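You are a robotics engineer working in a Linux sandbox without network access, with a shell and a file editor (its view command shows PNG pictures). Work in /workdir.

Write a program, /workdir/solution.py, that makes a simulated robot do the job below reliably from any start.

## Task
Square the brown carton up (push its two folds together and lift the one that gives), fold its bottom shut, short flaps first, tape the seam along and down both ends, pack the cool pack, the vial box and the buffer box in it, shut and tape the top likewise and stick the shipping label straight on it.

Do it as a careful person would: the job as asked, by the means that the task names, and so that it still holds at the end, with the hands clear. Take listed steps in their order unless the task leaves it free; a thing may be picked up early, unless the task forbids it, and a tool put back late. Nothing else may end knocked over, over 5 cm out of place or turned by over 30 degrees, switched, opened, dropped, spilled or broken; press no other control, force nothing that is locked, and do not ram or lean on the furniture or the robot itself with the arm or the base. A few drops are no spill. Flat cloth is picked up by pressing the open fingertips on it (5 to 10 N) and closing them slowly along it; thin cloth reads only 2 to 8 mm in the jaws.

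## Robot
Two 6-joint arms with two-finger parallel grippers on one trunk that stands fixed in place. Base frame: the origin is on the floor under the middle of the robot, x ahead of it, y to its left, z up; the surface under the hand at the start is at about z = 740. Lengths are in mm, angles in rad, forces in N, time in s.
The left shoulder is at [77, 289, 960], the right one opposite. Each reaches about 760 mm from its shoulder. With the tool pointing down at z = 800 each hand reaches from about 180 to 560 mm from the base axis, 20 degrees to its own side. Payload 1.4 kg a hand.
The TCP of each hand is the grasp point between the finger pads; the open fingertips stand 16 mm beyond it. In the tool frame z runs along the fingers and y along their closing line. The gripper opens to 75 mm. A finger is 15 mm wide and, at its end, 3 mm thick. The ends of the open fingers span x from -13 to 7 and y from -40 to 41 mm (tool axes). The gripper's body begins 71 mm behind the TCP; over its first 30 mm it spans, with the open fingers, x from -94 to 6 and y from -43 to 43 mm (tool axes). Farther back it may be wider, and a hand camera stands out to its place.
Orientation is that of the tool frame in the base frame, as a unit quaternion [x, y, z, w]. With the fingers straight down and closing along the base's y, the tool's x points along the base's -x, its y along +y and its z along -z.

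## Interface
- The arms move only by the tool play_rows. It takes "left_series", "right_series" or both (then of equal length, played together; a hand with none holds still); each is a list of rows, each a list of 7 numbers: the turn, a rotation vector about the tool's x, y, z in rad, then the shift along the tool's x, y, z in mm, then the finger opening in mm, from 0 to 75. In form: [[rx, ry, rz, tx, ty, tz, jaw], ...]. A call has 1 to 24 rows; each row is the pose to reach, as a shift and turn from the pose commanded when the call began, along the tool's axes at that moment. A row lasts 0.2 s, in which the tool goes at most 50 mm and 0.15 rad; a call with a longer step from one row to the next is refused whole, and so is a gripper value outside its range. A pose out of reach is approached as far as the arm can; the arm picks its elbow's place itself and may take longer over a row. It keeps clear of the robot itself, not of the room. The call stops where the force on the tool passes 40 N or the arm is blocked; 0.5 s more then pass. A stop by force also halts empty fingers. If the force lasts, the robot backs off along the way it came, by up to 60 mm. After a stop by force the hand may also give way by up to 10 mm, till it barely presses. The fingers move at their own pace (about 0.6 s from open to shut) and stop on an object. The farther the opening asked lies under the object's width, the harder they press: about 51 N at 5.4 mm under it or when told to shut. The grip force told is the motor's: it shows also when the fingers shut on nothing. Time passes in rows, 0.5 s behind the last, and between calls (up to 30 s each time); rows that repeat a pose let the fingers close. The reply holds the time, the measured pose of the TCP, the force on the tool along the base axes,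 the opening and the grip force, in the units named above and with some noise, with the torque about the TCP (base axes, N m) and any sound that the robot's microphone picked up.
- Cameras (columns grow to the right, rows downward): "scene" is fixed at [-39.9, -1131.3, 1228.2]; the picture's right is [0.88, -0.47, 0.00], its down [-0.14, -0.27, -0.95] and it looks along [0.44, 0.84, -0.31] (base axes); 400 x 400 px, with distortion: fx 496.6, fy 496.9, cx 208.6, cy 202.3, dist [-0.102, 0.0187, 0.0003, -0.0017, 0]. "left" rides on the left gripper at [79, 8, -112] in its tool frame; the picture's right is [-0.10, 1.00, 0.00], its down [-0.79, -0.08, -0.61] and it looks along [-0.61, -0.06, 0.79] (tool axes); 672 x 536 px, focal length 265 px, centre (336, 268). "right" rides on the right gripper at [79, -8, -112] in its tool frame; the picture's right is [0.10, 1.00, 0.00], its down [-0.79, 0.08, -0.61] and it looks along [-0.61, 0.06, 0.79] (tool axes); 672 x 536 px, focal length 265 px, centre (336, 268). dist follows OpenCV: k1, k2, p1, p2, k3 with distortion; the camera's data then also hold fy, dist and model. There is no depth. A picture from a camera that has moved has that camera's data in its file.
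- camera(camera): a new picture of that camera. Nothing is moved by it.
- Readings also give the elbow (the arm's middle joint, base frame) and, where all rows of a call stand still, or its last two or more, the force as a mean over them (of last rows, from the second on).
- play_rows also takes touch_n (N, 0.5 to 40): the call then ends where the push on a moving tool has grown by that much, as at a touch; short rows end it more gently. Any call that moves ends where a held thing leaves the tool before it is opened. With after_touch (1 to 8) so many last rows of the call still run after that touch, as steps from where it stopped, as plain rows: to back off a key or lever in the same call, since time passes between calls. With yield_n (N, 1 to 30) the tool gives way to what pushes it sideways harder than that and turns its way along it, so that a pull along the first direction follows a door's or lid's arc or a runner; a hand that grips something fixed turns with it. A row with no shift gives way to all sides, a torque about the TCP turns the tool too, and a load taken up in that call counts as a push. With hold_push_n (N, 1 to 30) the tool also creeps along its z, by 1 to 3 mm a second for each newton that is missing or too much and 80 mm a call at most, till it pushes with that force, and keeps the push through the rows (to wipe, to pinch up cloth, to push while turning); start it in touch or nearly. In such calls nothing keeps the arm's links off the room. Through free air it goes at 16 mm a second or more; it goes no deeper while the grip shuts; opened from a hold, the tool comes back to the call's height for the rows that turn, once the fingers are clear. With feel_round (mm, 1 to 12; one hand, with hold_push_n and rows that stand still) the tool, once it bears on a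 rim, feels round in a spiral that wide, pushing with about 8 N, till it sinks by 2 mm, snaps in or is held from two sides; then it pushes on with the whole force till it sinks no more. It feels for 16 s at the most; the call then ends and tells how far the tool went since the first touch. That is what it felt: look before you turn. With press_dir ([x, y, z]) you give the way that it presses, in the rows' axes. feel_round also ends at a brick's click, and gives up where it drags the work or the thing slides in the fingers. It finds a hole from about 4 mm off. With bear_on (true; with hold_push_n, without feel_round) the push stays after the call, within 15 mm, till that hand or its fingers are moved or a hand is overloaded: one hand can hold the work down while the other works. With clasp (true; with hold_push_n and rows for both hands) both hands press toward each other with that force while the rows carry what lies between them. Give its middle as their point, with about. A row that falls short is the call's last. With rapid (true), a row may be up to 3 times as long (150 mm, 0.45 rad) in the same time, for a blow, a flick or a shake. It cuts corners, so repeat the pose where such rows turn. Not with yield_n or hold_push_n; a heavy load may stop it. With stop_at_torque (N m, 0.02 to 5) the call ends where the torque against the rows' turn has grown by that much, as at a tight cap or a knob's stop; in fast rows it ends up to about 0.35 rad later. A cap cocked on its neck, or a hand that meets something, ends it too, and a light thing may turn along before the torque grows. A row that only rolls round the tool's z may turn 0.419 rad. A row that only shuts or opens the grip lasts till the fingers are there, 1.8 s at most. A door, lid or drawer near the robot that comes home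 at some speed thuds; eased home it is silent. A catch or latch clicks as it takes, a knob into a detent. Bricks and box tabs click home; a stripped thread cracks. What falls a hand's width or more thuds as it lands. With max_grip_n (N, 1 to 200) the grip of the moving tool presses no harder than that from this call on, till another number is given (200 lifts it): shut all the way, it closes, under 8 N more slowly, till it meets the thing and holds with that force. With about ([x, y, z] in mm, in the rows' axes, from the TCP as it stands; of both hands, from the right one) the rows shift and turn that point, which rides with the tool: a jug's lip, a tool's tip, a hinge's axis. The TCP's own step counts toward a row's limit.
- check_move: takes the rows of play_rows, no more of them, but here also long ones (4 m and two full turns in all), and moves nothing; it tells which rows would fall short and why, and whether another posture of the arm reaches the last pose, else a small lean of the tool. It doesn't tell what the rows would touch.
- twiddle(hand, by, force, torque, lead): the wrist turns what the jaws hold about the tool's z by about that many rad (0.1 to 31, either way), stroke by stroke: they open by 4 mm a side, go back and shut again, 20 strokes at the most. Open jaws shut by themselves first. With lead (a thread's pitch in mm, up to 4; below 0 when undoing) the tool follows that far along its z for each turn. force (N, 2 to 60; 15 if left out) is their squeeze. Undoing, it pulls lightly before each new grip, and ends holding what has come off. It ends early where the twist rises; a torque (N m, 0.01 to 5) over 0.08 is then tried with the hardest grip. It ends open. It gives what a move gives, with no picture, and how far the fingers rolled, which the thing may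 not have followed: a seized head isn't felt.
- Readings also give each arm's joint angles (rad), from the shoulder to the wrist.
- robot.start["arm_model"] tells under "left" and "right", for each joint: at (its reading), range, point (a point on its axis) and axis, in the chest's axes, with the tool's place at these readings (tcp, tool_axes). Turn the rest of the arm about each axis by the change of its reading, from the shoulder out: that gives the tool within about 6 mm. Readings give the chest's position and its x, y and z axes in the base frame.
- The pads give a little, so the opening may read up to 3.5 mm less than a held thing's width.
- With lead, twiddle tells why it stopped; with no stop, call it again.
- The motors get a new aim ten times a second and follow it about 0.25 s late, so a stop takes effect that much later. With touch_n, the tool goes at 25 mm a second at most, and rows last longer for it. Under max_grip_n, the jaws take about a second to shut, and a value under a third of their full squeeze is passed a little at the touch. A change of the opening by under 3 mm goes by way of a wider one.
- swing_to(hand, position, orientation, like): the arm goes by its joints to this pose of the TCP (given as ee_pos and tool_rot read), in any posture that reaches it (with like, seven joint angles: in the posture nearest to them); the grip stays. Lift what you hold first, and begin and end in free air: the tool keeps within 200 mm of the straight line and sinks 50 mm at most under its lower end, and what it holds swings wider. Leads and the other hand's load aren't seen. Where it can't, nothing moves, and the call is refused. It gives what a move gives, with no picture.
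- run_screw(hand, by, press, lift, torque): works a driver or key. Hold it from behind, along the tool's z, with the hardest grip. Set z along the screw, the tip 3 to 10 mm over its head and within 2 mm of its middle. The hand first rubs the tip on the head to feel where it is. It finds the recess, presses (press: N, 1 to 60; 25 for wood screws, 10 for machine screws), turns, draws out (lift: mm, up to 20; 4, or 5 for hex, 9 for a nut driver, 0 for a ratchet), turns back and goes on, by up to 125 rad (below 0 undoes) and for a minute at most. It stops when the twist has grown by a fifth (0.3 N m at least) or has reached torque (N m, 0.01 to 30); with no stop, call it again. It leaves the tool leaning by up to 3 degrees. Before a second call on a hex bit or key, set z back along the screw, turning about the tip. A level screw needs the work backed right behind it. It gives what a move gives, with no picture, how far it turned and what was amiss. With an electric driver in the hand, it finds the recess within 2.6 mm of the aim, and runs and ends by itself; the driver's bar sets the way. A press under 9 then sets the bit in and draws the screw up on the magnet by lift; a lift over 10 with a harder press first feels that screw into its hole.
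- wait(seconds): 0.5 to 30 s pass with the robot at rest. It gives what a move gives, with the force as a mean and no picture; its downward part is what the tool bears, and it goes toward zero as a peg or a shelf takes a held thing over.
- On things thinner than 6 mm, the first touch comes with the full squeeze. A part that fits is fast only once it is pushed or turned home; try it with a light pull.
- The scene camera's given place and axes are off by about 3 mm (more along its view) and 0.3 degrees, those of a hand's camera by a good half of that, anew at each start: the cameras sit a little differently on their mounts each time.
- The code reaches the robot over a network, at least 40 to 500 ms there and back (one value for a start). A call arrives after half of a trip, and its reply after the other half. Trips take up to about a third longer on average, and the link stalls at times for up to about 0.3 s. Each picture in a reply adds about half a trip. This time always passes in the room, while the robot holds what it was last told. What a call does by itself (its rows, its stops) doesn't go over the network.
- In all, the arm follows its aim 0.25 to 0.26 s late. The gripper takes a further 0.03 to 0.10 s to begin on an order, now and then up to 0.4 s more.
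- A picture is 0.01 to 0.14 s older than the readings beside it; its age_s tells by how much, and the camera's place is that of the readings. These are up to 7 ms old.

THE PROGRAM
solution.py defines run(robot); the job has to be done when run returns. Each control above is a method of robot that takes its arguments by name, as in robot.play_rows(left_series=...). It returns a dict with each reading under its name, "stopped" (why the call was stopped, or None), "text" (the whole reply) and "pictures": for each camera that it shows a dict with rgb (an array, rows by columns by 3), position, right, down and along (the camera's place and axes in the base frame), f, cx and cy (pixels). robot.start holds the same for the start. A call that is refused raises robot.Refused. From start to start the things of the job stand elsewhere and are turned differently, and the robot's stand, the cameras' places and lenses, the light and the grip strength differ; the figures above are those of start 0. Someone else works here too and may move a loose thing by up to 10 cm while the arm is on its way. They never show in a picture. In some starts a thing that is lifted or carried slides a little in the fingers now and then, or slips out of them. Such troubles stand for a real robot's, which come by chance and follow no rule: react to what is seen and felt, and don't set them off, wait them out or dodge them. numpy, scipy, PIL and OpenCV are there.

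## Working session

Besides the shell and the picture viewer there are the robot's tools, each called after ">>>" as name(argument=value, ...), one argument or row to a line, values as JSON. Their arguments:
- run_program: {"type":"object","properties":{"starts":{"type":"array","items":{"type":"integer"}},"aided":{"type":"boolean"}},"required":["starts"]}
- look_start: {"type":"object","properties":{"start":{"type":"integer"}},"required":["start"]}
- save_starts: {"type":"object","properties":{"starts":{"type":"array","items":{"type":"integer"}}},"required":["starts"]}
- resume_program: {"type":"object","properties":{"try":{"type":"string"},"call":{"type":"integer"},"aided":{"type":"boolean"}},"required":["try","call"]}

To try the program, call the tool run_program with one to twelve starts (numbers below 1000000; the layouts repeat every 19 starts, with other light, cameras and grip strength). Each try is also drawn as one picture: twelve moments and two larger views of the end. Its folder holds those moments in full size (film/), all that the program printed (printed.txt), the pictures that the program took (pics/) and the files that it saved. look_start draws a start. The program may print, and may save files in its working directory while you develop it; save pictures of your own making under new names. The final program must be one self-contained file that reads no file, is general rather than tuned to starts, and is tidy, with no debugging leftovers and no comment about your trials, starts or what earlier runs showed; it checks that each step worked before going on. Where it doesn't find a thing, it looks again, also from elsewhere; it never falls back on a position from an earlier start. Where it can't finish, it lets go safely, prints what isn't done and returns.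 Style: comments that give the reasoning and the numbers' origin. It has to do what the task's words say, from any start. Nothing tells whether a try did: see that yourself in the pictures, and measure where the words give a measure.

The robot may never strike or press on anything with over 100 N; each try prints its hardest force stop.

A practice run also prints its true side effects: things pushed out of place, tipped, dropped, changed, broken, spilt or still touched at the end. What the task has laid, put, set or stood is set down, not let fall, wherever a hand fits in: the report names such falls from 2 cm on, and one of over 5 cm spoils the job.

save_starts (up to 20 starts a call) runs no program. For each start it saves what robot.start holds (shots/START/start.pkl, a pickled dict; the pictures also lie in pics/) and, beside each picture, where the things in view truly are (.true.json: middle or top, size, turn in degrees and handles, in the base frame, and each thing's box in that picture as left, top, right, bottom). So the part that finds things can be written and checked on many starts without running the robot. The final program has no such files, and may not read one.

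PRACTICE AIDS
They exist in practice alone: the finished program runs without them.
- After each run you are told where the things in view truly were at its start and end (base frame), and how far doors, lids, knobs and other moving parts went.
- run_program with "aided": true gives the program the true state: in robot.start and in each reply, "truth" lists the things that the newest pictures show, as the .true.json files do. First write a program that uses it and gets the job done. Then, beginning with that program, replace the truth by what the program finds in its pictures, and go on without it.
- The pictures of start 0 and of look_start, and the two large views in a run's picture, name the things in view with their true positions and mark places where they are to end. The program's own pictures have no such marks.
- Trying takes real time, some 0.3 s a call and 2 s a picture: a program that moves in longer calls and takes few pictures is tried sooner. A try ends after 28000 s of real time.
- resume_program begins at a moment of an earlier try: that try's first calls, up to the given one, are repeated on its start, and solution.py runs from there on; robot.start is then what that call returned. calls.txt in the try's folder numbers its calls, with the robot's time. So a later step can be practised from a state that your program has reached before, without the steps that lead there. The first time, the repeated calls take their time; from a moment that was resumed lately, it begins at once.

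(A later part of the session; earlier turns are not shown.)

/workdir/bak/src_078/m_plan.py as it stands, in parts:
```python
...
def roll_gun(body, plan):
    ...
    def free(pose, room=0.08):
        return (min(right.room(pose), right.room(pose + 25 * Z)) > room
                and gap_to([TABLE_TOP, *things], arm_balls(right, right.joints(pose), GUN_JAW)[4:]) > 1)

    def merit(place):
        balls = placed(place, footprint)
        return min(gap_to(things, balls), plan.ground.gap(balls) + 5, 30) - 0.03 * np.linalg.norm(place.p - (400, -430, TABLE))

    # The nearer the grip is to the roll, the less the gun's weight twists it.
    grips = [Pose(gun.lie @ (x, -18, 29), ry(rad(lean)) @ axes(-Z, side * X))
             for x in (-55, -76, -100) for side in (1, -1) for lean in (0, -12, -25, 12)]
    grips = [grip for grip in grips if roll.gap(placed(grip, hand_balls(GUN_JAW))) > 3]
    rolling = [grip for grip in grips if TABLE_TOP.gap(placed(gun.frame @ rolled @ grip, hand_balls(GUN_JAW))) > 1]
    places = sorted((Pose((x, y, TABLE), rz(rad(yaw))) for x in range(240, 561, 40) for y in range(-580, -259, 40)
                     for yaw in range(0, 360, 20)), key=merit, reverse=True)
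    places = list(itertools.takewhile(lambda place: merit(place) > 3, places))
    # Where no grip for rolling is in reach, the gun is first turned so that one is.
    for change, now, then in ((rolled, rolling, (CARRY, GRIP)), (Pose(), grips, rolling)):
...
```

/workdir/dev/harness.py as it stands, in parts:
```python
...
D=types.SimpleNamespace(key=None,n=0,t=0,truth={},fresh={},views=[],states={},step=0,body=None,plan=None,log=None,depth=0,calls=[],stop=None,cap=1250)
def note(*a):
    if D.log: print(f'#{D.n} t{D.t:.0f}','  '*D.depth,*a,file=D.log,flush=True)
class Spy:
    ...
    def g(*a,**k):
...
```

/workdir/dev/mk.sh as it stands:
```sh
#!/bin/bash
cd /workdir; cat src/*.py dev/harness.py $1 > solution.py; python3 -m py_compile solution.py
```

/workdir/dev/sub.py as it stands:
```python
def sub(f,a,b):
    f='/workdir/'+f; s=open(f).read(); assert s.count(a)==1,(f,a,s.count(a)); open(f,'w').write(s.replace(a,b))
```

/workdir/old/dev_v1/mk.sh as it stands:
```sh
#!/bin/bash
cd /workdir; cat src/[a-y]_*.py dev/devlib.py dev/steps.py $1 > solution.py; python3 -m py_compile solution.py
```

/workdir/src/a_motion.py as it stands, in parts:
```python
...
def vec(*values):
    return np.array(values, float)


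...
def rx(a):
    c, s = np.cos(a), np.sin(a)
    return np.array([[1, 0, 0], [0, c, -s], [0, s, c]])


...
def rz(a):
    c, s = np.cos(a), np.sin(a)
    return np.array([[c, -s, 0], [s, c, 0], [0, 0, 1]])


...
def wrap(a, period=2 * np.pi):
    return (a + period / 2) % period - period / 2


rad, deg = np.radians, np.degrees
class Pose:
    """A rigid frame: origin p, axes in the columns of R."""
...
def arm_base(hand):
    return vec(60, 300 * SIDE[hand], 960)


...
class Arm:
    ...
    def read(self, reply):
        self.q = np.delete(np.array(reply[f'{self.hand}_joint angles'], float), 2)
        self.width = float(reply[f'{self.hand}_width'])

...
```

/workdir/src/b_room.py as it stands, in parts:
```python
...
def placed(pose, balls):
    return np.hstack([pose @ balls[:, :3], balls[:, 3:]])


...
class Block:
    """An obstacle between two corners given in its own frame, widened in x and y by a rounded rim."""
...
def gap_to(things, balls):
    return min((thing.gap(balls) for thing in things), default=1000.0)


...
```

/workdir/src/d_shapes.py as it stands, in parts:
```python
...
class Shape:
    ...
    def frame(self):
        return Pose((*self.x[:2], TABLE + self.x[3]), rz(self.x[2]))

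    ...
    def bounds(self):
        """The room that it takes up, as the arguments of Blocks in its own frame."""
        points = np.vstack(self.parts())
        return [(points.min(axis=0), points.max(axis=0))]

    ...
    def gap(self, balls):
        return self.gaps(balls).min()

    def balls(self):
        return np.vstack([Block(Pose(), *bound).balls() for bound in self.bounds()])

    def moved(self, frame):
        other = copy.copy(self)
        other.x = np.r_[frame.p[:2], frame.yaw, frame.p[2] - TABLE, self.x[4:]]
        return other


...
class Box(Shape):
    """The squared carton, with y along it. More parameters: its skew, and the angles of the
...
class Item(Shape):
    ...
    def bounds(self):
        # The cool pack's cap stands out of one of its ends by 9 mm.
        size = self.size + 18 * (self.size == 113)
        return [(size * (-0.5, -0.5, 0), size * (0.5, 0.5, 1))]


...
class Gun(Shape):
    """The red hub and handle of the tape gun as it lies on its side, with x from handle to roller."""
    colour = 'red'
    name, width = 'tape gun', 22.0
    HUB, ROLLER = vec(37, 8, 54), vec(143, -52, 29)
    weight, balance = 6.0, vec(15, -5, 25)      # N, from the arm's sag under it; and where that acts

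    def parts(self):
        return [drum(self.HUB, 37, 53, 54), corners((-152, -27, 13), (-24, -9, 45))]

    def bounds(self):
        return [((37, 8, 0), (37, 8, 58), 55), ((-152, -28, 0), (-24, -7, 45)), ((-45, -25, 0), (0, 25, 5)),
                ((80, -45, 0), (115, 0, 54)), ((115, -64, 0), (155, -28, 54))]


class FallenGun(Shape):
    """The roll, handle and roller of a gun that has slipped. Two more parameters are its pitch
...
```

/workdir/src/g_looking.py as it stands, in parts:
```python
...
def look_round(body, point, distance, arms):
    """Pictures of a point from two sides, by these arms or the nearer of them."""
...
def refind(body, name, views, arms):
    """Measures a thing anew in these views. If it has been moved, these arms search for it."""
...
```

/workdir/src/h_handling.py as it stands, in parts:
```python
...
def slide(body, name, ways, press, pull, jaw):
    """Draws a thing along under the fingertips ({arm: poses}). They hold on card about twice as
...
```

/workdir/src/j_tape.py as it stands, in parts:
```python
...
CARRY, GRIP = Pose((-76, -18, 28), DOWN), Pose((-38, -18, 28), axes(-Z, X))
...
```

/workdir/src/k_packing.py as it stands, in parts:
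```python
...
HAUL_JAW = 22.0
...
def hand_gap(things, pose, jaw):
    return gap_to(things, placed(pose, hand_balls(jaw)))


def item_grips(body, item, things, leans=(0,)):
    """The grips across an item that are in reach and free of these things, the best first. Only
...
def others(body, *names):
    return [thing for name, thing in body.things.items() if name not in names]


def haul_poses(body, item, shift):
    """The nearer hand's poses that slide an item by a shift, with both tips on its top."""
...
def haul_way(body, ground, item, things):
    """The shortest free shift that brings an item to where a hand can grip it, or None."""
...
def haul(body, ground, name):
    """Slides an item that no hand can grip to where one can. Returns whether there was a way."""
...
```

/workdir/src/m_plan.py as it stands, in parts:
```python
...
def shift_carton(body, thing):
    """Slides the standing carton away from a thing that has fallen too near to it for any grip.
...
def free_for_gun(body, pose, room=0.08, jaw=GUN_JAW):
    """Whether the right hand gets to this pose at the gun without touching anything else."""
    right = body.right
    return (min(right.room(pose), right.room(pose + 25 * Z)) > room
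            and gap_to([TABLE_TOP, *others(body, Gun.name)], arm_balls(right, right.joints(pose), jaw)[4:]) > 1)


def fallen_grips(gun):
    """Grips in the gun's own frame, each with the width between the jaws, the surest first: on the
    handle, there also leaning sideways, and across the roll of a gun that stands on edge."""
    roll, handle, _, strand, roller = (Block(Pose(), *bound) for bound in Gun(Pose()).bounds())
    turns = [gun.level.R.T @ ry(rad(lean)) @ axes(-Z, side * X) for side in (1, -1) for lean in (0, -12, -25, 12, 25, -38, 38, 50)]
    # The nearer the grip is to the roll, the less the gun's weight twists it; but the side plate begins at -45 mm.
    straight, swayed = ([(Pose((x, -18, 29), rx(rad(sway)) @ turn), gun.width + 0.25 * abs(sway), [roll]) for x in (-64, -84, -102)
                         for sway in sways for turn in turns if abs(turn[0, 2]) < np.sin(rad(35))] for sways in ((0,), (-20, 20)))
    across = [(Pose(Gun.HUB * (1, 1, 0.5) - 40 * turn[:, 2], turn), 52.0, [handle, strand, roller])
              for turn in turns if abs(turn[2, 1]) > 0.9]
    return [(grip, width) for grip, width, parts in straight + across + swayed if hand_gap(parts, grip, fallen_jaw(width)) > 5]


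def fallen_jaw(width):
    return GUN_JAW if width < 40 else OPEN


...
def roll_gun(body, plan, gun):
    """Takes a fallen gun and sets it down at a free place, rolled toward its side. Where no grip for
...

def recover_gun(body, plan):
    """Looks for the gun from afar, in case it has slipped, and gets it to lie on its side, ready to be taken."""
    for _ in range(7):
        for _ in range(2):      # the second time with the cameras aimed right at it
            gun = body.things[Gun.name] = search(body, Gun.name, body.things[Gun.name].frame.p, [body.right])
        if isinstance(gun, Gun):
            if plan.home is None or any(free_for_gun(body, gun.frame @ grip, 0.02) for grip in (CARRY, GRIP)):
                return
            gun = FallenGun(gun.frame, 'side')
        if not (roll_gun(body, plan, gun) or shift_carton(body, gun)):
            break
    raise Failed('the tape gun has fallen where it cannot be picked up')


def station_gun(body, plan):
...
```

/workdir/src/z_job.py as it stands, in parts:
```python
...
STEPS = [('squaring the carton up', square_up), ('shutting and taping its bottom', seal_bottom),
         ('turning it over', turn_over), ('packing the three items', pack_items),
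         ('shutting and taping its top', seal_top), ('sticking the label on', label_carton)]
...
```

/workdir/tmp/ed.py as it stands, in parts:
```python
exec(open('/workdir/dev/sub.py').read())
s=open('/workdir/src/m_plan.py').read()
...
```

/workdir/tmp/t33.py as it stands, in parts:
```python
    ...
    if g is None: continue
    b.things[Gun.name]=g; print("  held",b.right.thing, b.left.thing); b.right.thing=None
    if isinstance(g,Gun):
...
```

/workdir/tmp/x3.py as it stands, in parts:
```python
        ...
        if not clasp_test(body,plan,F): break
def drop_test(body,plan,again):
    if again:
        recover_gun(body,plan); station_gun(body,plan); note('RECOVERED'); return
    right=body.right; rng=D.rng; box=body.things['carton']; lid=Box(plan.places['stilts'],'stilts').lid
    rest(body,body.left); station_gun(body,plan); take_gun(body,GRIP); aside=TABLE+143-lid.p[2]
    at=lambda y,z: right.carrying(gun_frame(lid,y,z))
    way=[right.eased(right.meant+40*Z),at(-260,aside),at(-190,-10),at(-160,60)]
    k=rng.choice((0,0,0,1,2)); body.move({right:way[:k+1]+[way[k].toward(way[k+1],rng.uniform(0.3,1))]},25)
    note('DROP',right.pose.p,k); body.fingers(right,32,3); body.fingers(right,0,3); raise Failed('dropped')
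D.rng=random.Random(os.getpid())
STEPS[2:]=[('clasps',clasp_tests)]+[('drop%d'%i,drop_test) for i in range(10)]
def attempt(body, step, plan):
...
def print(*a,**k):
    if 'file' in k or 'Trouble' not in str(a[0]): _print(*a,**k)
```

```bash
cd /workdir && sed -i 's/b.right.thing=None/b.right.thing=None; b.right.held=np.zeros((0,4))/' tmp/t33.py && time python3 tmp/t33.py 083_start72:298 082_start44:289; sed -n 75,183p src/b_room.py; grep -n "class Ground" -A50 src/*.py | cut -d- -f3- | head -70
```

```text
083_start72:298 ('hub', array([ 273., -293.,  740.]), np.float64(90.0))
  held <sol.FallenGun object at 0x7fbe77881fd0> None
  pick [ 255. -357.  769.] z axis [-0.  -0.4 -0.9] room 0.09 grip in gun [-64. -18.  29.]
  put [ 443. -454.  783.] -120.0
  roll True 1.0s
  shift False
082_start44:289 ('hub', array([ 375., -527.,  740.]), np.float64(70.0))
  held <sol.FallenGun object at 0x7fbe77882e70> None
  pick [ 337. -582.  769.] z axis [-0.1 -0.4 -0.9] room 0.85 grip in gun [-64. -18.  29.]
  put [ 403. -534.  783.] -120.0
  roll True 1.0s
  shift False
            out = rz(k * np.pi / 2) @ -Y * self.rim
            points += list(np.linspace(a, b, int(np.linalg.norm(b - a) / 22) + 2) + out)
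            points += [b + rz(turn) @ out for turn in rad((22, 45, 68)) if self.rim]
        points = np.vstack([points, np.array(points) + Z * (self.high[2] - self.low[2])])
        return np.c_[self.frame @ points, np.zeros(len(points))]


TABLE_TOP = Block(Pose(), (140, -2000, 0), (2000, 2000, TABLE))
# The robot's body and the arms' feet, as far out as check_move refuses to go.
TRUNK = [Block(Pose(), (-100, -440, 0), (165, 440, 872))] + [Block(Pose(), (60, y, 0), (60, y, 1000), 60) for y in (-300, 300)]
# Till the table has been surveyed: things up to 90 mm high anywhere, and a leaflet that leans
# back by 28 degrees from a line 520 mm ahead.
UNSEEN = {'things': Block(Pose(), (140, -2000, 0), (2000, 2000, TABLE + 90)),
          'leaflet': Block(Pose((520, 0, TABLE), ry(rad(28))), (0, -2000, -100), (500, 2000, 330))}


def gap_to(things, balls):
    return min((thing.gap(balls) for thing in things), default=1000.0)


def guarded_balls(hand, q):
    """The arm as the robot's guard sees it: by its readings, and with the fingers open."""
    return np.vstack([link_balls(hand, q), placed(forward(hand, q), hand_balls(OPEN))])


def trunk_gap(hand, q):
    return gap_to(TRUNK, guarded_balls(hand, q)[10:])


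def arms_gap(joints):
    """The gap (mm) between the arms at these readings ({arm: q}). The guard stops them at 22 mm or less."""
    return ball_gap(*[np.vstack([guarded_balls(arm.hand, q), placed(arm.tool(q), arm.held)]) for arm, q in joints.items()])


def clearance(body, arm, q, jaw=None, alone=False):
    """The least gap (mm) to the table, the things on it, the robot's body and, unless alone, its other arm."""
    other = body.arms[OTHER[arm.hand]]
    return min(gap_to([TABLE_TOP, *body.things.values()], arm_balls(arm, q, jaw)[4:]), trunk_gap(arm.hand, q),
               1000 if alone else arms_gap({arm: q, other: other.goal}) - 22)


def rest_pose(hand):
    return Pose((330, 420 * SIDE[hand], 1020), ry(-rad(28)) @ DOWN)


def route(body, arm, pose, jaw=None, margin=20.0):
    """Joint rows to a pose through free air: direct, or by way of raised poses. Near its ends
    the way may be as tight as the ends themselves."""
    start, end = arm.goal, arm.reach(pose)
    jaw = max(arm.jaw, jaw or 0)

    def raised(q, rise):
        return arm.joints(arm.eased(arm.tool(q) + rise * Z))

    def ways():
        yield []
        for rise in (50, 110, 190):
            yield from ([raised(end, rise)], [raised(start, rise)], [raised(start, rise), raised(end, rise)])
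        rest = arm.joints(rest_pose(arm.hand))
        yield from ([rest], [raised(start, 100), rest, raised(end, 100)])

    tight = [clearance(body, arm, q, jaw) - 3 for q in (start, end)]
    best = -np.inf, None
    for way in ways():
        if all(joint_room(q) > 0.02 for q in way):
            stops = [start] + way + [end]
            path = np.vstack([np.linspace(a, b, int(np.abs(b - a).max() / 0.1) + 2)[1:] for a, b in zip(stops, stops[1:])])
            spare = min(clearance(body, arm, q, jaw)
                        - min(margin, tight[0] + 40 * np.abs(q - start).max(), tight[1] + 40 * np.abs(q - end).max())
                        for q in path)
            best = max(best, (spare, path), key=lambda option: option[0])
            if spare >= 0:
                break
    if best[0] < -0.75 * margin:
        raise Failed(f'the {arm.hand} arm finds no free way to {np.round(pose.p)}')
    return list(best[1])


def travel(body, poses, jaw=None):
    """Takes hands through free air to poses ({arm: pose}): together where their ways keep apart,
    else in turn. An idle arm that is in the way goes to its rest."""
    def play(paths, jaw):
        for arm in paths:
            arm.trim = np.zeros(6)
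        body.play(paths, None if jaw is None else {arm: jaw for arm in paths}, {arm: np.zeros(6) for arm in paths})

    def free_route(arm):
        other = body.arms[OTHER[arm.hand]]
        try:
            rows = route(body, arm, poses[arm], jaw)
        except Failed:
            return None
        return rows if arms_gap({arm: rows[-1], other: other.goal}) > 30 else None

    paths = {arm: free_route(arm) for arm in poses}
    if len(poses) == 2 and all(paths.values()) and all(
            arms_gap({arm: rows[round(t * (len(rows) - 1))] for arm, rows in paths.items()}) > 40 for t in np.linspace(0.05, 1, 15)):
        return play(paths, jaw)
    first, *second = sorted(poses, key=lambda arm: not paths[arm])
    other = body.arms[OTHER[first.hand]]
    if not paths[first] and not other.busy:
        play({other: route(body, other, rest_pose(other.hand))}, None)
    play({first: paths[first] or route(body, first, poses[first], jaw)}, jaw)
    if second:
        play({other: route(body, other, poses[other], jaw)}, jaw)


def rest(body, *arms):
    travel(body, {arm: rest_pose(arm.hand) for arm in arms})
src/f_finding.py:179:class Ground:
    """Where things may be put: the table, where it is bare or only the job's things stand on it."""

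    def __init__(self, views, things):
        self.grid = whole_table()
        cells = np.c_[self.grid.reshape(-1, 3), np.zeros(self.grid[..., 0].size)]
        taken = np.min([thing.gaps(cells) for thing in things], axis=0).reshape(self.grid.shape[:2]) < 25
        bare = cv2.morphologyEx(np.uint8(vote(views, 'table', self.grid) > 0.3), cv2.MORPH_OPEN, np.ones((5, 5))) > 0
        labels, _ = ndimage.label(bare | taken)
        bare &= labels == np.bincount(labels[labels > 0]).argmax()
        table = np.zeros(bare.shape, np.uint8)
        cv2.fillConvexPoly(table, cv2.convexHull(cv2.findNonZero(np.uint8(bare))), 1)
        # Whatever else stands there shows edges from all sides, even if it has the table's colour.
        free = (table > 0) & closed(taken | bare & (vote(views, 'smooth', self.grid) > 0.12), 7)
        labels, _ = ndimage.label(~free)
        free |= (np.bincount(labels.ravel()) < 150)[labels]
        self.room = self.distances(free)

    @staticmethod
    def distances(free):
        return 2 * cv2.distanceTransform(np.pad(np.uint8(free), 1), cv2.DIST_L2, cv2.DIST_MASK_PRECISE)[1:-1, 1:-1]

    def cells(self, balls):
        return (balls[..., :2] - self.grid[0, 0, :2]) / 2

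    def room_among(self, balls, height):
        """For each cell, the distance to the nearest of these balls below a height."""
        taken, over = np.zeros(self.room.shape, np.uint8), np.maximum(balls[:, 2] - TABLE - height, 0)
        for (row, column), radius, rise in zip(np.round(self.cells(balls)).astype(int), balls[:, 3], over):
            if rise <= radius:
                cv2.circle(taken, (int(column), int(row)), int(np.sqrt(radius ** 2 - rise ** 2) / 2), 1, -1)
        return self.distances(~closed(taken, 13))

    def gaps(self, balls, room=None):
        return ndimage.map_coordinates(self.room if room is None else room, np.moveaxis(self.cells(balls), -1, 0), order=0)

    def gap(self, balls):
        return self.gaps(balls).min()
real	0m11.717s
user	0m11.388s
sys	0m0.507s
```

```bash
cd /workdir && sed -n 140,170p src/d_shapes.py; grep -n "haul" src/*.py; cat src/g_looking.py | sed -n 60,155p
```

```text
        turn = ry(-np.pi / 2) if self.stance.startswith('lying') else np.eye(3)
        return [part @ (turn @ shear).T + (self.middle.p - self.frame.p) for part in parts]


# Length, width and height as they lie at first; the colour of the outline and the one to search for.
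ITEMS = {'cool pack': ((113, 55, 24), 'blue', 'blue'), 'vial box': ((105, 52, 40), 'white', 'purple'),
         'buffer box': ((85, 46, 36), 'yellow or dark', 'yellow')}


class Item(Shape):
    enough, weight, balance = 0.4, 1.0, np.zeros(3)

    def __init__(self, frame, name, size=None):
        super().__init__(frame)
        self.name, self.size, self.colour = name, vec(*(size or ITEMS[name][0])), ITEMS[name][1]
        self.width = self.size[1]

    def parts(self):
        return [corners(self.size * (-0.5, -0.5, 0), self.size * (0.5, 0.5, 1))]

    def bounds(self):
        # The cool pack's cap stands out of one of its ends by 9 mm.
        size = self.size + 18 * (self.size == 113)
        return [(size * (-0.5, -0.5, 0), size * (0.5, 0.5, 1))]


def drum(centre, radius, low, high):
    turn = np.arange(20) * np.pi / 10
    return np.array([(centre[0] + radius * np.cos(a), centre[1] + radius * np.sin(a), z) for a in turn for z in (low, high)])


src/k_packing.py:40:def haul_poses(body, item, shift):
src/k_packing.py:50:def haul_way(body, ground, item, things):
src/k_packing.py:59:            arm, poses = haul_poses(body, item, far * way)
src/k_packing.py:65:def haul(body, ground, name):
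src/k_packing.py:68:    shift = haul_way(body, ground, item, others(body, name))
src/k_packing.py:71:    arm, poses = haul_poses(body, item, shift)
src/m_plan.py:172:        elif not (haul(body, plan.ground, name) or park(body, plan, name, filled(plan.carton.frame, SHORT, LONG), 6)
src/m_plan.py:295:    return bool(item_grips(body, item, things)) or haul_way(body, plan.ground, item, things) is not None
src/m_plan.py:305:            or any(haul(body, plan.ground, name) for name in names if not item_grips(body, body.things[name], others(body, name)))
def refind(body, name, views, arms):
    """Measures a thing anew in these views. If it has been moved, these arms search for it."""
    old = body.things[name]
    thing = fit(old.moved(old.frame), views)
    if thing.support < thing.enough:
        thing = search(body, name, old.frame.p, arms)
    body.things[name] = thing
    return thing


def stays(body, name, *arms):
    """A last look from where the hands wait: someone may have moved the thing since it was
    measured. Its outline has to be there still, and must not fit clearly better farther off."""
    thing, views = body.things[name], [snap_view(body, arm) for arm in arms]
    near, far = (fit(thing.moved(thing.frame), views, reaches) for reaches in ((8, 6, 4, 3), (24, 16, 10, 6, 4, 3)))
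    if far.support > near.support + 0.12 or near.frame.gap(thing.frame)[0] > 12:
        near = far
    return near.support > 0.8 * thing.enough and near.frame.gap(thing.frame)[0] < 12


def confirm(body, name, *arms):
    if not stays(body, name, *arms):
        raise Failed(f'the {name} is not where it was')


def view_box(body, arms, second=False):
    """Pictures of the whole carton from above its ends, or else from above its near corners."""
    box = body.things['carton']
    foot, height = box.frame.p, np.vstack(box.parts())[:, 2].max()
    x, y = (-190, 200) if second else (0, 270)
    return look(body, {arm: (foot + height / 4 * Z, foot + (x, y * arm.side, 280 + 0.42 * height)) for arm in arms})


def read_flaps(box, views):
    """Gives each upper flap the angle at which the carton's silhouette takes in the most
    cardboard and the least of anything else. One that shows nowhere keeps its angle."""
    gains = [np.where(view.hidden, 0, view.tone('card')[0] / np.float32(128) - 1)[::2, ::2] for view in views]

    def cover(view, solids):
        mask = np.zeros(gains[0].shape, np.uint8)
        for solid in solids:
            cv2.fillConvexPoly(mask, cv2.convexHull(np.int32(np.clip(view.project(solid), -9000, 9000) * 4)), 1, shift=3)
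        return mask > 0

    for k in (2, 3, 0, 1):
        solids, angles = box.solids(), np.r_[box.x[5 + k], rad(np.arange(0, 91, 15))]
        left_over = [gain * ~cover(view, solids[:k + 1] + solids[k + 2:]) for view, gain in zip(views, gains)]
        flaps = [box.with_flaps(np.full(4, angle)).solids()[k + 1] for angle in angles]
        scores = [sum(gain[cover(view, [flap])].sum() for view, gain in zip(views, left_over)) for flap in flaps]
        box.x[5 + k] = angles[np.argmax(scores - 40 * np.abs(angles - angles[0]))]


def fit_box(guess, views):
    """The outline is followed only where it is near, so the flaps are read from the areas."""
    box = fit(guess.moved(guess.frame), views)
    box.x[5:] = guess.x[5:]
    read_flaps(box, views)
    box.spread = np.r_[box.spread[:5], [0.04] * 4]
    return fit(box, views, (10, 6, 4, 3))


def search_box(body, guesses, views):
    """The carton in one of these stances: in the pictures at hand, or anywhere on the table."""
    arms = [arm for arm in body.both if not arm.busy]
    for y in (None, 200, -200):
        if y:
            views = views + look_round(body, vec(400, y, TABLE + 40), 400, arms)
        found = [box for box in (find_box(views, guess.stance, guess.x[5:]) for guess in guesses) if box]
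        if found:
            return max(found, key=lambda box: box.support)
    raise Failed('the carton does not stand as it should')


def measure(body, *guesses):
    """Looks at the squared carton with the free hands and takes the guess that fits best. Where
    none does, it searches and then looks again. Returns the carton and the pictures."""
    for _ in range(3):
        body.things['carton'], views = guesses[0], []
        for second in (False, True):
            views += view_box(body, [arm for arm in body.both if not arm.busy], second)
            box = max((fit_box(guess, views) for guess in guesses), key=lambda box: box.support)
            if box.support > 0.85 and len(views) > 1:
                break
        if box.support < Box.enough:
            guesses = [search_box(body, guesses, views)]
        elif box.frame.gap(guesses[0].frame)[0] > 70:
            guesses = [box]
        else:
            break
    else:
        raise Failed('the carton does not stand as it should')
    if abs(wrap(box.x[2])) > np.pi / 2 and not box.stance.startswith('lying'):
        box.x = box.x[[0, 1, 2, 3, 4, 6, 5, 8, 7]] + np.pi * np.eye(9)[2]     # the same, told from its other end
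    box.x[2] = wrap(box.x[2])
    body.things['carton'] = box
    return box, views
```

```bash
cd /workdir && python3 - <<'E'
exec(open('dev/sub.py').read())
sub('src/d_shapes.py',"""        self.width = self.size[1]
""","""        self.width, self.top = self.size[1], self.size * Z
""")
sub('src/d_shapes.py',"""    weight, balance = 6.0, vec(15, -5, 25)      # N, from the arm's sag under it; and where that acts
""","""    weight, balance = 6.0, vec(15, -5, 25)      # N, from the arm's sag under it; and where that acts
    top = vec(9, -3, 54)                        # over that point, but clear of the boss in the hub's middle
""")
sub('src/k_packing.py','''def haul_poses(body, item, shift):
    """The nearer hand's poses that slide an item by a shift, with both tips on its top."""
    arm = min(body.both, key=lambda arm: np.linalg.norm(item.frame.p + shift / 2 - arm_base(arm.hand)))
    places = [item.frame.p + item.size[2] * Z + t * shift for t''','''def haul_poses(body, thing, shift):
    """The nearer hand's poses that slide a thing by a shift, with both tips on its top."""
    arm = min(body.both, key=lambda arm: np.linalg.norm(thing.frame.p + shift / 2 - arm_base(arm.hand)))
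    places = [thing.frame @ thing.top + t * shift for t''')
sub('src/k_packing.py','''def haul_way(body, ground, item, things):
    """The shortest free shift that brings an item to where a hand can grip it, or None."""
    rim = item.balls()
    allowed = min(4, gap_to(things, placed(item.frame, rim)) - 2)
    for far, turn in itertools.product(range(30, 200, 15), rad(np.arange(0, 360, 15))):
        way = rz(turn) @ X
        frames = [item.frame + step * way for step in range(0, far + 1, 15)]
        if (ground.gap(placed(frames[-1], rim)) > 5 and gap_to(things, np.vstack([placed(frame, rim) for frame in frames])) > allowed
                and all(item_grips(body, item.moved(frame), things) for frame in frames[-2:])):
            arm, poses = haul_poses(body, item, far * way)
''','''def haul_way(body, ground, thing, things, grips=item_grips):
    """The shortest free shift that brings a thing to where there are grips for it, or None."""
    rim = thing.balls()
    allowed = min(4, gap_to(things, placed(thing.frame, rim)) - 2)
    for far, turn in itertools.product(range(30, 200, 15), rad(np.arange(0, 360, 15))):
        way = rz(turn) @ X
        frames = [thing.frame + step * way for step in range(0, far + 1, 15)]
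        if (ground.gap(placed(frames[-1], rim)) > 5 and gap_to(things, np.vstack([placed(frame, rim) for frame in frames])) > allowed
                and all(grips(body, thing.moved(frame), things) for frame in frames[-2:])):
            arm, poses = haul_poses(body, thing, far * way)
''')
sub('src/k_packing.py','''def haul(body, ground, name):
    """Slides an item that no hand can grip to where one can. Returns whether there was a way."""
    item = body.things[name]
    shift = haul_way(body, ground, item, others(body, name))
    if shift is None:
        return False
    arm, poses = haul_poses(body, item, shift)
    slide(body, name, {arm: poses}, 4, 2, HAUL_JAW)
    body.things[name] = item.moved(item.frame + shift)
    refind(body, name, look_round(body, item.frame.p + shift, 280, [arm]), body.both)
''','''def haul(body, ground, name, grips=item_grips):
    """Slides a thing that no hand can grip to where one can. Returns whether there was a way."""
    thing = body.things[name]
    shift = haul_way(body, ground, thing, others(body, name), grips)
    if shift is None:
        return False
    arm, poses = haul_poses(body, thing, shift)
    slide(body, name, {arm: poses}, 2 + 2 * thing.weight, 0.8 + 1.2 * thing.weight, HAUL_JAW)
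    body.things[name] = thing.moved(thing.frame + shift)
    refind(body, name, look_round(body, thing.frame.p + shift, 280, [arm]), body.both)
''')
sub('src/m_plan.py','''    roll, handle, _, strand, roller = (Block(Pose(), *bound) for bound in Gun(Pose()).bounds())''','''    roll, handle, plate, strand, roller = (Block(Pose(), *bound) for bound in Gun(Pose()).bounds())''')
sub('src/m_plan.py','''    # The nearer the grip is to the roll, the less the gun's weight twists it; but the side plate begins at -45 mm.
    straight, swayed = ([(Pose((x, -18, 29), rx(rad(sway)) @ turn), gun.width + 0.25 * abs(sway), [roll]) for x in (-64, -84, -102)''','''    # The nearer the grip is to the roll, the less the gun's weight twists it.
    straight, swayed = ([(Pose((x, -18, 29), rx(rad(sway)) @ turn), gun.width + 0.25 * abs(sway), [roll]) for x in (-64, -84, -102)''')
sub('src/m_plan.py','''    return [(grip, width) for grip, width, parts in straight + across + swayed if hand_gap(parts, grip, fallen_jaw(width)) > 5]
''','''    return [(grip, width) for grip, width, parts in straight + across + swayed
            if hand_gap(parts, grip, fallen_jaw(width)) > 5 and (width > 40 or hand_gap([plate], grip, 50) > 4)]
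''')
sub('src/m_plan.py','''def recover_gun(body, plan):''','''def gun_grips(body, gun, things):
    """The grips in good reach on a gun that lies on its side."""
    return [grip for grip, _ in fallen_grips(FallenGun(gun.frame, 'side'))[:24] if free_for_gun(body, gun.frame @ grip, 0.15)]


def recover_gun(body, plan):''')
sub('src/m_plan.py','''                return
            gun = FallenGun(gun.frame, 'side')
        if not (roll_gun(body, plan, gun) or shift_carton(body, gun)):
            break
''','''                return
            gun = FallenGun(gun.frame, 'side')
        if not (roll_gun(body, plan, gun) or gun.rests_on == 'side' and haul(body, plan.ground, Gun.name, gun_grips)
                or shift_carton(body, gun)):
            break
''')
E
grep -n "'side'" src/*.py; cat > tmp/t42.py <<'E'
exec(open('/workdir/dev/rv.py').read())
for st in ('roll','side','hub','roller','both'):
    g0=FallenGun(Pose(),st); G=fallen_grips(g0)
    print(st,len(G),[(int(g.p[0]),int(w),tuple(np.round(g.R[:,0]).astype(int).tolist()),round(g.R[0,2],1).item()) for g,w in G if g.p[0]>-70 and w in(22,32)])
E
python3 tmp/t42.py; cat dev/data.py | head -30
```

```text
src/d_shapes.py:193:    TURNS = {'side': np.eye(3), 'roll': ry(-rad(21.4)) @ rx(-np.pi / 2), 'roller': ry(-rad(6.9)) @ rx(np.pi / 2),
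src/d_shapes.py:200:        self.width, self.balance = Gun.width if rests_on in ('side', 'hub') else 32.0, self.level @ Gun.balance
src/m_plan.py:228:    turns = {'side': np.eye(3), 'roller': rx(rad(22)), 'hub': gun.TURNS['roll'] @ rx(-rad(22))}
src/m_plan.py:263:    return [grip for grip, _ in fallen_grips(FallenGun(gun.frame, 'side'))[:24] if free_for_gun(body, gun.frame @ grip, 0.15)]
src/m_plan.py:274:            gun = FallenGun(gun.frame, 'side')
src/m_plan.py:275:        if not (roll_gun(body, plan, gun) or gun.rests_on == 'side' and haul(body, plan.ground, Gun.name, gun_grips)
roll 61 [(-64, 32, (1, 0, 0), -0.4), (-64, 32, (1, 0, 0), -0.2), (-64, 32, (1, 0, 0), 0.1), (-64, 32, (1, 0, 0), 0.3)]
side 70 [(-64, 22, (1, 0, 0), 0.0), (-64, 22, (1, 0, 0), 0.2), (-64, 22, (1, 0, 0), 0.4), (-64, 22, (1, 0, 0), -0.2), (-64, 22, (1, 0, 0), -0.4), (-64, 22, (-1, 0, 0), 0.2), (-64, 22, (-1, 0, 0), 0.4)]
hub 59 [(-64, 22, (1, 0, 0), 0.0), (-64, 22, (1, 0, 0), 0.2), (-64, 22, (1, 0, 0), 0.4), (-64, 22, (1, 0, 0), -0.2), (-64, 22, (-1, 0, 0), 0.2), (-64, 22, (-1, 0, 0), 0.4)]
roller 58 [(-64, 32, (1, 0, 0), 0.1), (-64, 32, (1, 0, 0), 0.3), (-64, 32, (1, 1, 0), 0.5)]
both 54 [(-64, 32, (1, 0, 0), 0.4), (-64, 32, (1, 0, 0), 0.2), (-64, 32, (1, 0, 0), 0.0)]
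exec(open('/workdir/dev/lib.py').read())
from PIL import Image
class Stub:
    def __init__(s,start): s.start=start
def load(run):
    log=pickle.load(open(f'/workdir/runs/{run}/log.pkl','rb')); S=pickle.load(open(f'/workdir/runs/{run}/shots.pkl','rb'))
    files=[f for f in sorted(glob.glob(f'/workdir/runs/{run}/pics/*.png')) if '/000_' not in f]
    b=Body(Stub(log[0])); V=[]; T={}
    for d in log:
        for t in d.get('truth') or []: T[t['name']]=t
    for v,f in zip(S,files):
        a=b.arms[v['cam']]; a.lean=v['lean']; o=b.arms[OTHER[a.hand]]; o.q=v['other']; a.width=75
        V.append(View(b,a,dict(v['raw'],rgb=np.array(Image.open(f).convert('RGB')))))
    return b,V,T
def save(ims,cols,f='/workdir/tmp/m.png',scale=1):
    ims=list(ims); ims+= [np.zeros_like(ims[0])]*(-len(ims)%cols)
    W=np.vstack([np.hstack(ims[i:i+cols]) for i in range(0,len(ims),cols)])
    Image.fromarray(cv2.resize(W.astype(np.uint8),None,fx=scale,fy=scale,interpolation=cv2.INTER_AREA)).save(f)
def plan_grid(x0=120,x1=800,y0=-760,y1=700,s=2.,z=TABLE):
    A,B=np.meshgrid(np.arange(x1,x0,-s),np.arange(y1,y0,-s),indexing='ij'); return np.dstack([A,B,np.full_like(A,z)])
def median_ortho(V,G):
    S=[]
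    for v in V:
        im,ok=v.sample(v.rgb,G); im=im.astype(np.float32); im[~ok]=np.nan; S.append(im)
    import warnings; warnings.simplefilter('ignore')
    return np.nan_to_num(np.nanmedian(S,0))
def loadcal(n,key='P'):
    b,V,T=load(f'{RUNS[n]}_start{n}'); P,x=pickle.load(open(f'/workdir/tmp/{key}_{n}.pkl','rb'))
    for h in x: b.arms[h].errors.x=x[h].copy()
    for v in V: v.update()
```

```bash
cd /workdir && python3 - <<'E'
exec(open('dev/sub.py').read())
sub('src/m_plan.py','''        if isinstance(gun, Gun):
            if plan.home is None or any(free_for_gun(body, gun.frame @ grip, 0.02) for grip in (CARRY, GRIP)):
                return
            gun = FallenGun(gun.frame, 'side')
        if not (roll_gun(body, plan, gun) or gun.rests_on == 'side' and haul(body, plan.ground, Gun.name, gun_grips)
                or shift_carton(body, gun)):
            break
''','''        if isinstance(gun, FallenGun):
            helped = roll_gun(body, plan, gun)
        elif plan.home is None or any(free_for_gun(body, gun.frame @ grip, 0.02) for grip in (CARRY, GRIP)):
            return
        else:
            helped = roll_gun(body, plan, FallenGun(gun.frame, 'side')) or haul(body, plan.ground, Gun.name, gun_grips)
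        if not (helped or shift_carton(body, gun)):
            break
''')
sub('src/m_plan.py','''    return [(grip, width) for grip, width, parts in straight + across + swayed
''','''    # On their way to the handle, the fingers pass the side plate's plane at an opening of 50 mm.
    return [(grip, width) for grip, width, parts in straight + across + swayed
''')
E
cat >> tmp/t33.py <<'E'
    if g.rests_on=='side':
        G=Gun(g.frame); b.things[Gun.name]=G; t=time.time(); w=haul_way(b,plan.ground,G,others(b,Gun.name),gun_grips); print('  haul',w,'%.1fs'%(time.time()-t), 'feeder',b.things['label'].frame.p.round(),deg(b.things['label'].frame.yaw).round(), [ (n,round(t.gap(placed(G.frame,G.balls())))) for n,t in b.things.items()])
E
python3 tmp/t33.py 084_start70:392 084_start63:467 084_start72:637 083_start67:378
```

```text
084_start70:392 ('Gun', array([ 571., -349.,  740.]), np.float64(124.0))
  held None None
  free [False, False]
  roll False 0.9s
  shift False
  haul [-43.5  11.6   0. ] 0.3s feeder [ 694. -349.  741.] -32.0 [('carton', 75), ('label', 7), ('cool pack', 439), ('buffer box', 87), ('leaflet', 129), ('vial box', 516), ('tape gun', -5)]
084_start63:467 ('Gun', array([ 451., -371.,  740.]), np.float64(84.0))
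  held None None
  free [np.False_, np.False_]
  roll False 1.0s
  shift False
  haul [-29.    7.8   0. ] 0.2s feeder [ 536. -438.  741.] -11.0 [('carton', 97), ('label', 20), ('cool pack', 430), ('leaflet', -19), ('vial box', 130), ('buffer box', 409), ('tape gun', -5)]
084_start72:637 ('Gun', array([ 463., -345.,  740.]), np.float64(110.0))
  held None None
  free [np.False_, np.False_]
  roll False 1.0s
  shift False
  haul [-52.  30.   0.] 1.4s feeder [ 566. -421.  740.] 2.0 [('carton', 43), ('label', -4), ('cool pack', 323), ('leaflet', 70), ('vial box', 370), ('buffer box', 419), ('tape gun', -5)]
083_start67:378 ('Gun', array([ 618., -328.,  740.]), np.float64(101.0))
  held None None
  free [False, False]
  roll False 0.9s
  shift False
  haul [-65.   37.5   0. ] 0.6s feeder [ 697. -328.  740.] -16.0 [('carton', 166), ('label', -4), ('cool pack', 495), ('buffer box', 403), ('leaflet', 2), ('vial box', 525), ('tape gun', -5)]
```

```bash
cd /workdir && cat tmp/x2.py; cat dev/harness.py; cat dev/lg.sh
```

```text
import random
D.cap=1600; D.rng=None; D.drops=0; D.p={'tape gun':0.008}; D.maxdrops=5
_get=Spy.__getattr__
def _inject(s,name):
    f=_get(s,name)
    if name!='play_rows': return f
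    def g(**k):
        D.rng=D.rng or random.Random(str(s.start['left_joint angles'])+str(s.start['pictures']['left']['rgb'].sum()))
        for a in D.body.both:
            key=a.hand+'_series'
            if key in k and a.thing and not a.push.any() and a.width>a.thing.width-6 and D.drops<D.maxdrops and sys._getframe(2).f_code.co_name!='press':
                hit=[i for i in range(len(k[key])) if D.rng.random()<D.p.get(a.thing.name,0.009)]
                if hit:
                    i=min(hit[0],18); D.drops+=1
                    k={n:(v[:i+1]+[v[i][:6]+[j if n==key else v[i][6]] for j in (min(75,a.width+8),)*3+(0,0)] if n.endswith('series') else v) for n,v in k.items()}
                    r=f(**k); note('INJECT',a.thing.name,r[a.hand+'_ee_pos'],r[a.hand+'_width'])
                    r['stopped']=r['stopped'] or 'injected'; return r
        return f(**k)
    return g
Spy.__getattr__=_inject


# ================================================================ DEV HARNESS
import pickle, os, sys, time, glob, types, traceback
cv2.setNumThreads(1)
np.set_printoptions(precision=1,suppress=True,linewidth=200)
_m=sys.modules['sol']=types.ModuleType('sol')
for _k,_v in list(globals().items()):
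    if isinstance(_v,type) and _v.__module__==Pose.__module__ and _k!='Pose' and _v.__module__!='builtins' or _k in('Shape','FallenGun','Flat','Box','Item','Gun','Label','Block','Ground','Plan','Arm','ArmErrors','View'): _v.__module__='sol'; setattr(_m,_k,_v)
Pose.__module__='sol'; _m.Pose=Pose
D=types.SimpleNamespace(key=None,n=0,t=0,truth={},fresh={},views=[],states={},step=0,body=None,plan=None,log=None,depth=0,calls=[],stop=None,cap=1250)
def note(*a):
    if D.log: print(f'#{D.n} t{D.t:.0f}','  '*D.depth,*a,file=D.log,flush=True)
class Spy:
    def __init__(s,robot): s.r=robot; s.start=robot.start; s.Refused=robot.Refused; s.see(robot.start)
    def see(s,r):
        D.t=r.get('t',D.t)
        for t in r.get('truth') or []: D.truth[t['name']]=t; D.fresh[t['name']]=D.n
        if 'left_joint angles' in r: D.key=(round(r['t'],1),*r['left_joint angles'])
        else: D.key=None
    def __getattr__(s,name):
        def f(**k):
            if D.n>D.cap: raise SystemExit
            r=getattr(s.r,name)(**k); D.n+=1; s.see(r)
            if name!='camera':
                D.calls.append((D.n,{a:b for a,b in r.items() if a not in('pictures','truth','text')},{a.hand:(a.goal.copy(),a.push.copy()) for a in D.body.both}))
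                if r.get('heard'): note('heard',r['heard'])
                if r.get('stopped'): note('STOPPED',r['stopped'])
            return r
        return f
def keep():
    b=D.body
    if D.key and D.plan and not any(a.push.any() for a in b.both):
        D.states[D.key]=pickle.dumps(dict(n=D.n,step=D.step,arms=b.arms,things=b.things,plan={k:v for k,v in vars(D.plan).items() if k not in('ground','zone')},truth=D.truth))
def dump():
    pickle.dump(D.states,open('states.pkl','wb')); pickle.dump(D.views,open('views.pkl','wb')); pickle.dump(D.calls,open('calls.pkl','wb'))
    if D.plan: pickle.dump((D.plan.ground.room.astype(np.float16),D.plan.zone),open('plan.pkl','wb'))
def tpose(t,z=None): return Pose((*t['centre'][:2],t['centre'][2] if z is None else z),rz(rad(t.get('yaw',0))))
def flat_truth(T):
    if 'brown carton' in T: t=T['brown carton']; return Pose((*t['centre'][:2],TABLE),rz(rad(t['yaw']+90)))
    for k,off in (('left',35),('back',-150),('right',-185)):
        w=T.get(f'brown carton {k} wall')
        if w: Q=rz(np.arctan2(-w['axis'][1],-w['axis'][0])); return Pose(vec(*w['centre'][:2],TABLE)-Q@(0,off,0),Q)
def off(s,T=None):
    T=T or D.truth
    if s is None: return 'none'
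    o='%s %.1f° s%.2f'%(s.frame.p[:2],deg(s.frame.yaw),s.support)
    try:
        if isinstance(s,Box):
            o=s.stance+' '+o+' sk %.1f fl %s'%(deg(s.x[4]),deg(s.x[5:]).round())
            l,r=(vec(*T[f'brown carton {k} wall']['centre']) for k in('left','right')); d=l-r
            o+=' | err %s %.1f° walls %s'%(s.middle.p-(l+r)/2,deg(wrap(s.frame.yaw-np.arctan2(d[1],d[0])+np.pi/2,np.pi)),T['brown carton left wall']['now'])
            for e in('bottom','top'): o+=' '+e[0]+' '+','.join('%d'%T[f'brown carton {k} {e} flap']['now'] for k in('left','right','front','back'))
            return o
        if isinstance(s,Flat): F,per=flat_truth(T),2*np.pi
        elif isinstance(s,FallenGun): return s.rests_on+' '+o+' | true %s'%{k:T['red tape gun'][k] for k in('centre','yaw','tilt')}
        elif isinstance(s,Gun): F,per=tpose(T['red tape gun']),2*np.pi
        elif isinstance(s,Label): F,per=tpose(T['shipping label'])@Pose(R=rz(np.pi/2)),np.pi
        else: F,per=tpose(T[s.name]),np.pi
        return o+' | err %s %.1f°'%(s.frame.p[:2]-F.p[:2],deg(wrap(s.frame.yaw-F.yaw,per)))
    except (KeyError,AttributeError): return o
def brief(x):
    if isinstance(x,Arm): return x.hand
    if isinstance(x,Pose): return '%s@%.0f'%(x.p.round(),deg(x.yaw))
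    if isinstance(x,Shape): return off(x)
    if isinstance(x,(str,bool,int,float,np.bool_)): return str(x)
    if isinstance(x,np.ndarray) and x.size<8: return str(x)
    if isinstance(x,tuple) and x and isinstance(x[0],Shape): return off(x[0])
    return ''
def traced(name,args=True,save=False):
    f=globals()[name]
    def g(*a,**k):
        if save: keep()
        if args: note('>',name,*[brief(x) for x in a if not isinstance(x,Shape)])
        if D.stop==name: raise SystemExit
        D.depth+=1; n=D.n
        try: r=f(*a,**k)
        finally: D.depth-=1
        if isinstance(r,list): note('=',name,*r)
        elif brief(r): note('=',name,*([] if args else [x for x in a if isinstance(x,str)]+[f'(from {n})']),brief(r))
        return r
    globals()[name]=g
for _k in 'pick put haul drag push_folds_together raise_walls bend_again clasp steer fold_short_flaps fold_long_flaps hold_down tape_half lay_in peel stick smooth search let_go review roll_gun recover_gun shift_carton'.split(): traced(_k,save=True)
for _k in 'refind measure taped_halves seen_inside stuck_label'.split(): traced(_k,False,True)
_gauge=gauge_gun
def gauge_gun(b):
    g=b.right.grasp; _gauge(b); t=D.truth.get('red tape gun')
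    note('gauge',(g.inv()@b.right.grasp).p,t and ((b.right.pose@b.right.grasp).inv()@t['centre']-(0,0,29),t['tilt']),b.right.width)
_stays=stays; _fit=fit
def stays(body,name,*arms):
    global fit
    t=body.things[name]; o=[]
    def fit(*a,**k):
        s=_fit(*a,**k); o.append('s%.2f %s'%(s.support,(s.frame.p-t.frame.p)[:2])); return s
    try: r=_stays(body,name,*arms)
    finally: fit=_fit
    note('confirm' if r else 'MOVED',name,*o,'||',off(t).split('|')[-1][:26]); return r
_settle=Body.settle
def _set(b,*arms,**k):
    r=b.right
    if r.thing and r.thing.name=='tape gun' and b.left.push.any():
        f=lambda:b.things['carton'].lid.inv()@r.pose@r.grasp@Gun.ROLLER
        p=f(); _settle(b,*arms,**k); note('roller',p,'>',f())
    else: _settle(b,*arms,**k)
Body.settle=_set
_snap=snap_view
def snap_view(body,arm):
    v=_snap(body,arm); D.views.append(dict(n=D.n,hand=arm.hand,f=v.f,q=v.q,lean=v.lean,weight=v.weight,hidden=cv2.imencode('.png',np.uint8(v.hidden))[1],x=arm.errors.x,white=arm.white,truth={k:t for k,t in D.truth.items() if D.fresh.get(k)==D.n},things=pickle.dumps(body.things))); return v
_attempt=attempt
def attempt(body,step,*a):
    def traced_step(*a):
        try: return step(*a)
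        except (Failed,body.robot.Refused) as e: note('FAILED',e,' < '.join(f'{f.name}:{f.lineno}' for f in traceback.extract_tb(e.__traceback__)[::-1] if f.name not in('g','traced_step'))); raise
    D.step=step.__name__; note('STEP',D.step); keep()
    if D.stop==D.step: raise SystemExit
    r=_attempt(body,traced_step,*a)
    if D.step=='survey' and r[0]:
        D.plan=r[1]; note('places',D.plan.places['stilts'].p,brief(D.plan.places['flat']))
        for k,s in body.things.items():
            if isinstance(s,Shape): note(k,off(s))
    dump(); return r
_run=run; _Body=Body; _survey=survey
def resume(robot,body):
    for f in sorted(glob.glob('/workdir/runs/*/states.pkl'),key=os.path.getmtime,reverse=True):
        try: S=pickle.load(open(f,'rb'))
        except Exception: continue
        if D.key in S: break
    else: raise RuntimeError('no state')
    S=pickle.loads(S[D.key]); D.n=S['n']; D.truth=S['truth']|D.truth
    for h,a in body.arms.items(): vars(a).update(vars(S['arms'][h]))
    body.things=S['things']; plan=Plan.__new__(Plan); vars(plan).update(S['plan']); plan.ground=Ground.__new__(Ground); plan.ground.grid=whole_table()
    room,plan.zone=pickle.load(open(f.replace('states','plan'),'rb')); plan.ground.room=room.astype(np.float32); D.plan=plan
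    return S['step']
def run(robot):
    global Body,survey
    D.log=open('log.txt','w'); spy=Spy(robot); t0=time.time(); body=D.body=_Body(spy); Body=lambda r:body
    try:
        if D.t>0:
            step=D.resumed=resume(robot,body); names=[s.__name__ for _,s in STEPS]
            if 'custom' in globals(): return custom(body,D.plan)
            del STEPS[:names.index(step) if step in names else len(names)]
            def survey(*a): return D.plan
        _run(spy)
    except SystemExit: print('dev stop')
    except Exception: traceback.print_exc(); note(traceback.format_exc())
    finally: keep(); dump(); import resource; note('end real %.0f cpu %.0f rss %.0f'%(time.time()-t0,time.process_time(),resource.getrusage(0).ru_maxrss/1e3))
#!/bin/bash
# lg.sh RUN START [from-call] [to-call]
awk -v a=${3:-72} -v b=${4:-9999} '{n=substr($1,2)+0; if(n>=a && n<=b) print}' /workdir/runs/$1_start$2/log.txt | grep -v "pick True\|> pick\|> put\|= refind\|> let_go" | sed 's/the move was stopped: //; s/; the commanded pose is now the measured one//; s/  */ /g' | cut -c1-${W:-210}
```

```bash
cd /workdir && python3 - <<'E'
s=open('tmp/x3.py').read()
i=s.index('def drop_test')
t='''
import random
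D.cap=1500
def haul_test(body,plan,again):
    if again: recover_gun(body,plan); return
    g=refind(body, Gun.name, look_round(body, body.things[Gun.name].frame.p, 300, [body.right]), [body.right])
    grips=lambda b,gun,things: gun.frame.gap(g.frame)[0]>55 and gun_grips(b,gun,things)
    w=haul_way(body,plan.ground,g,others(body,Gun.name),grips)
    haul(body,plan.ground,Gun.name,grips); h=body.things[Gun.name]
    note('HAUL',w,h.frame.p-g.frame.p,deg(wrap(h.frame.yaw-g.frame.yaw))); recover_gun(body,plan)
'''+s[i:].replace("STEPS[2:]=[('clasps',clasp_tests)]+[('drop%d'%i,drop_test) for i in range(10)]","STEPS[3:]=[('drop%d'%i,drop_test) for i in range(10)]; STEPS.insert(1,('haul',haul_test))").replace("lid=Box(plan.places['stilts'],'stilts').lid","lid=Box(plan.places['stilts'],'stilts').lid")
open('tmp/x4.py','w').write(t)
E
dev/mk.sh tmp/x4.py && echo ok
```

```text
ok
```

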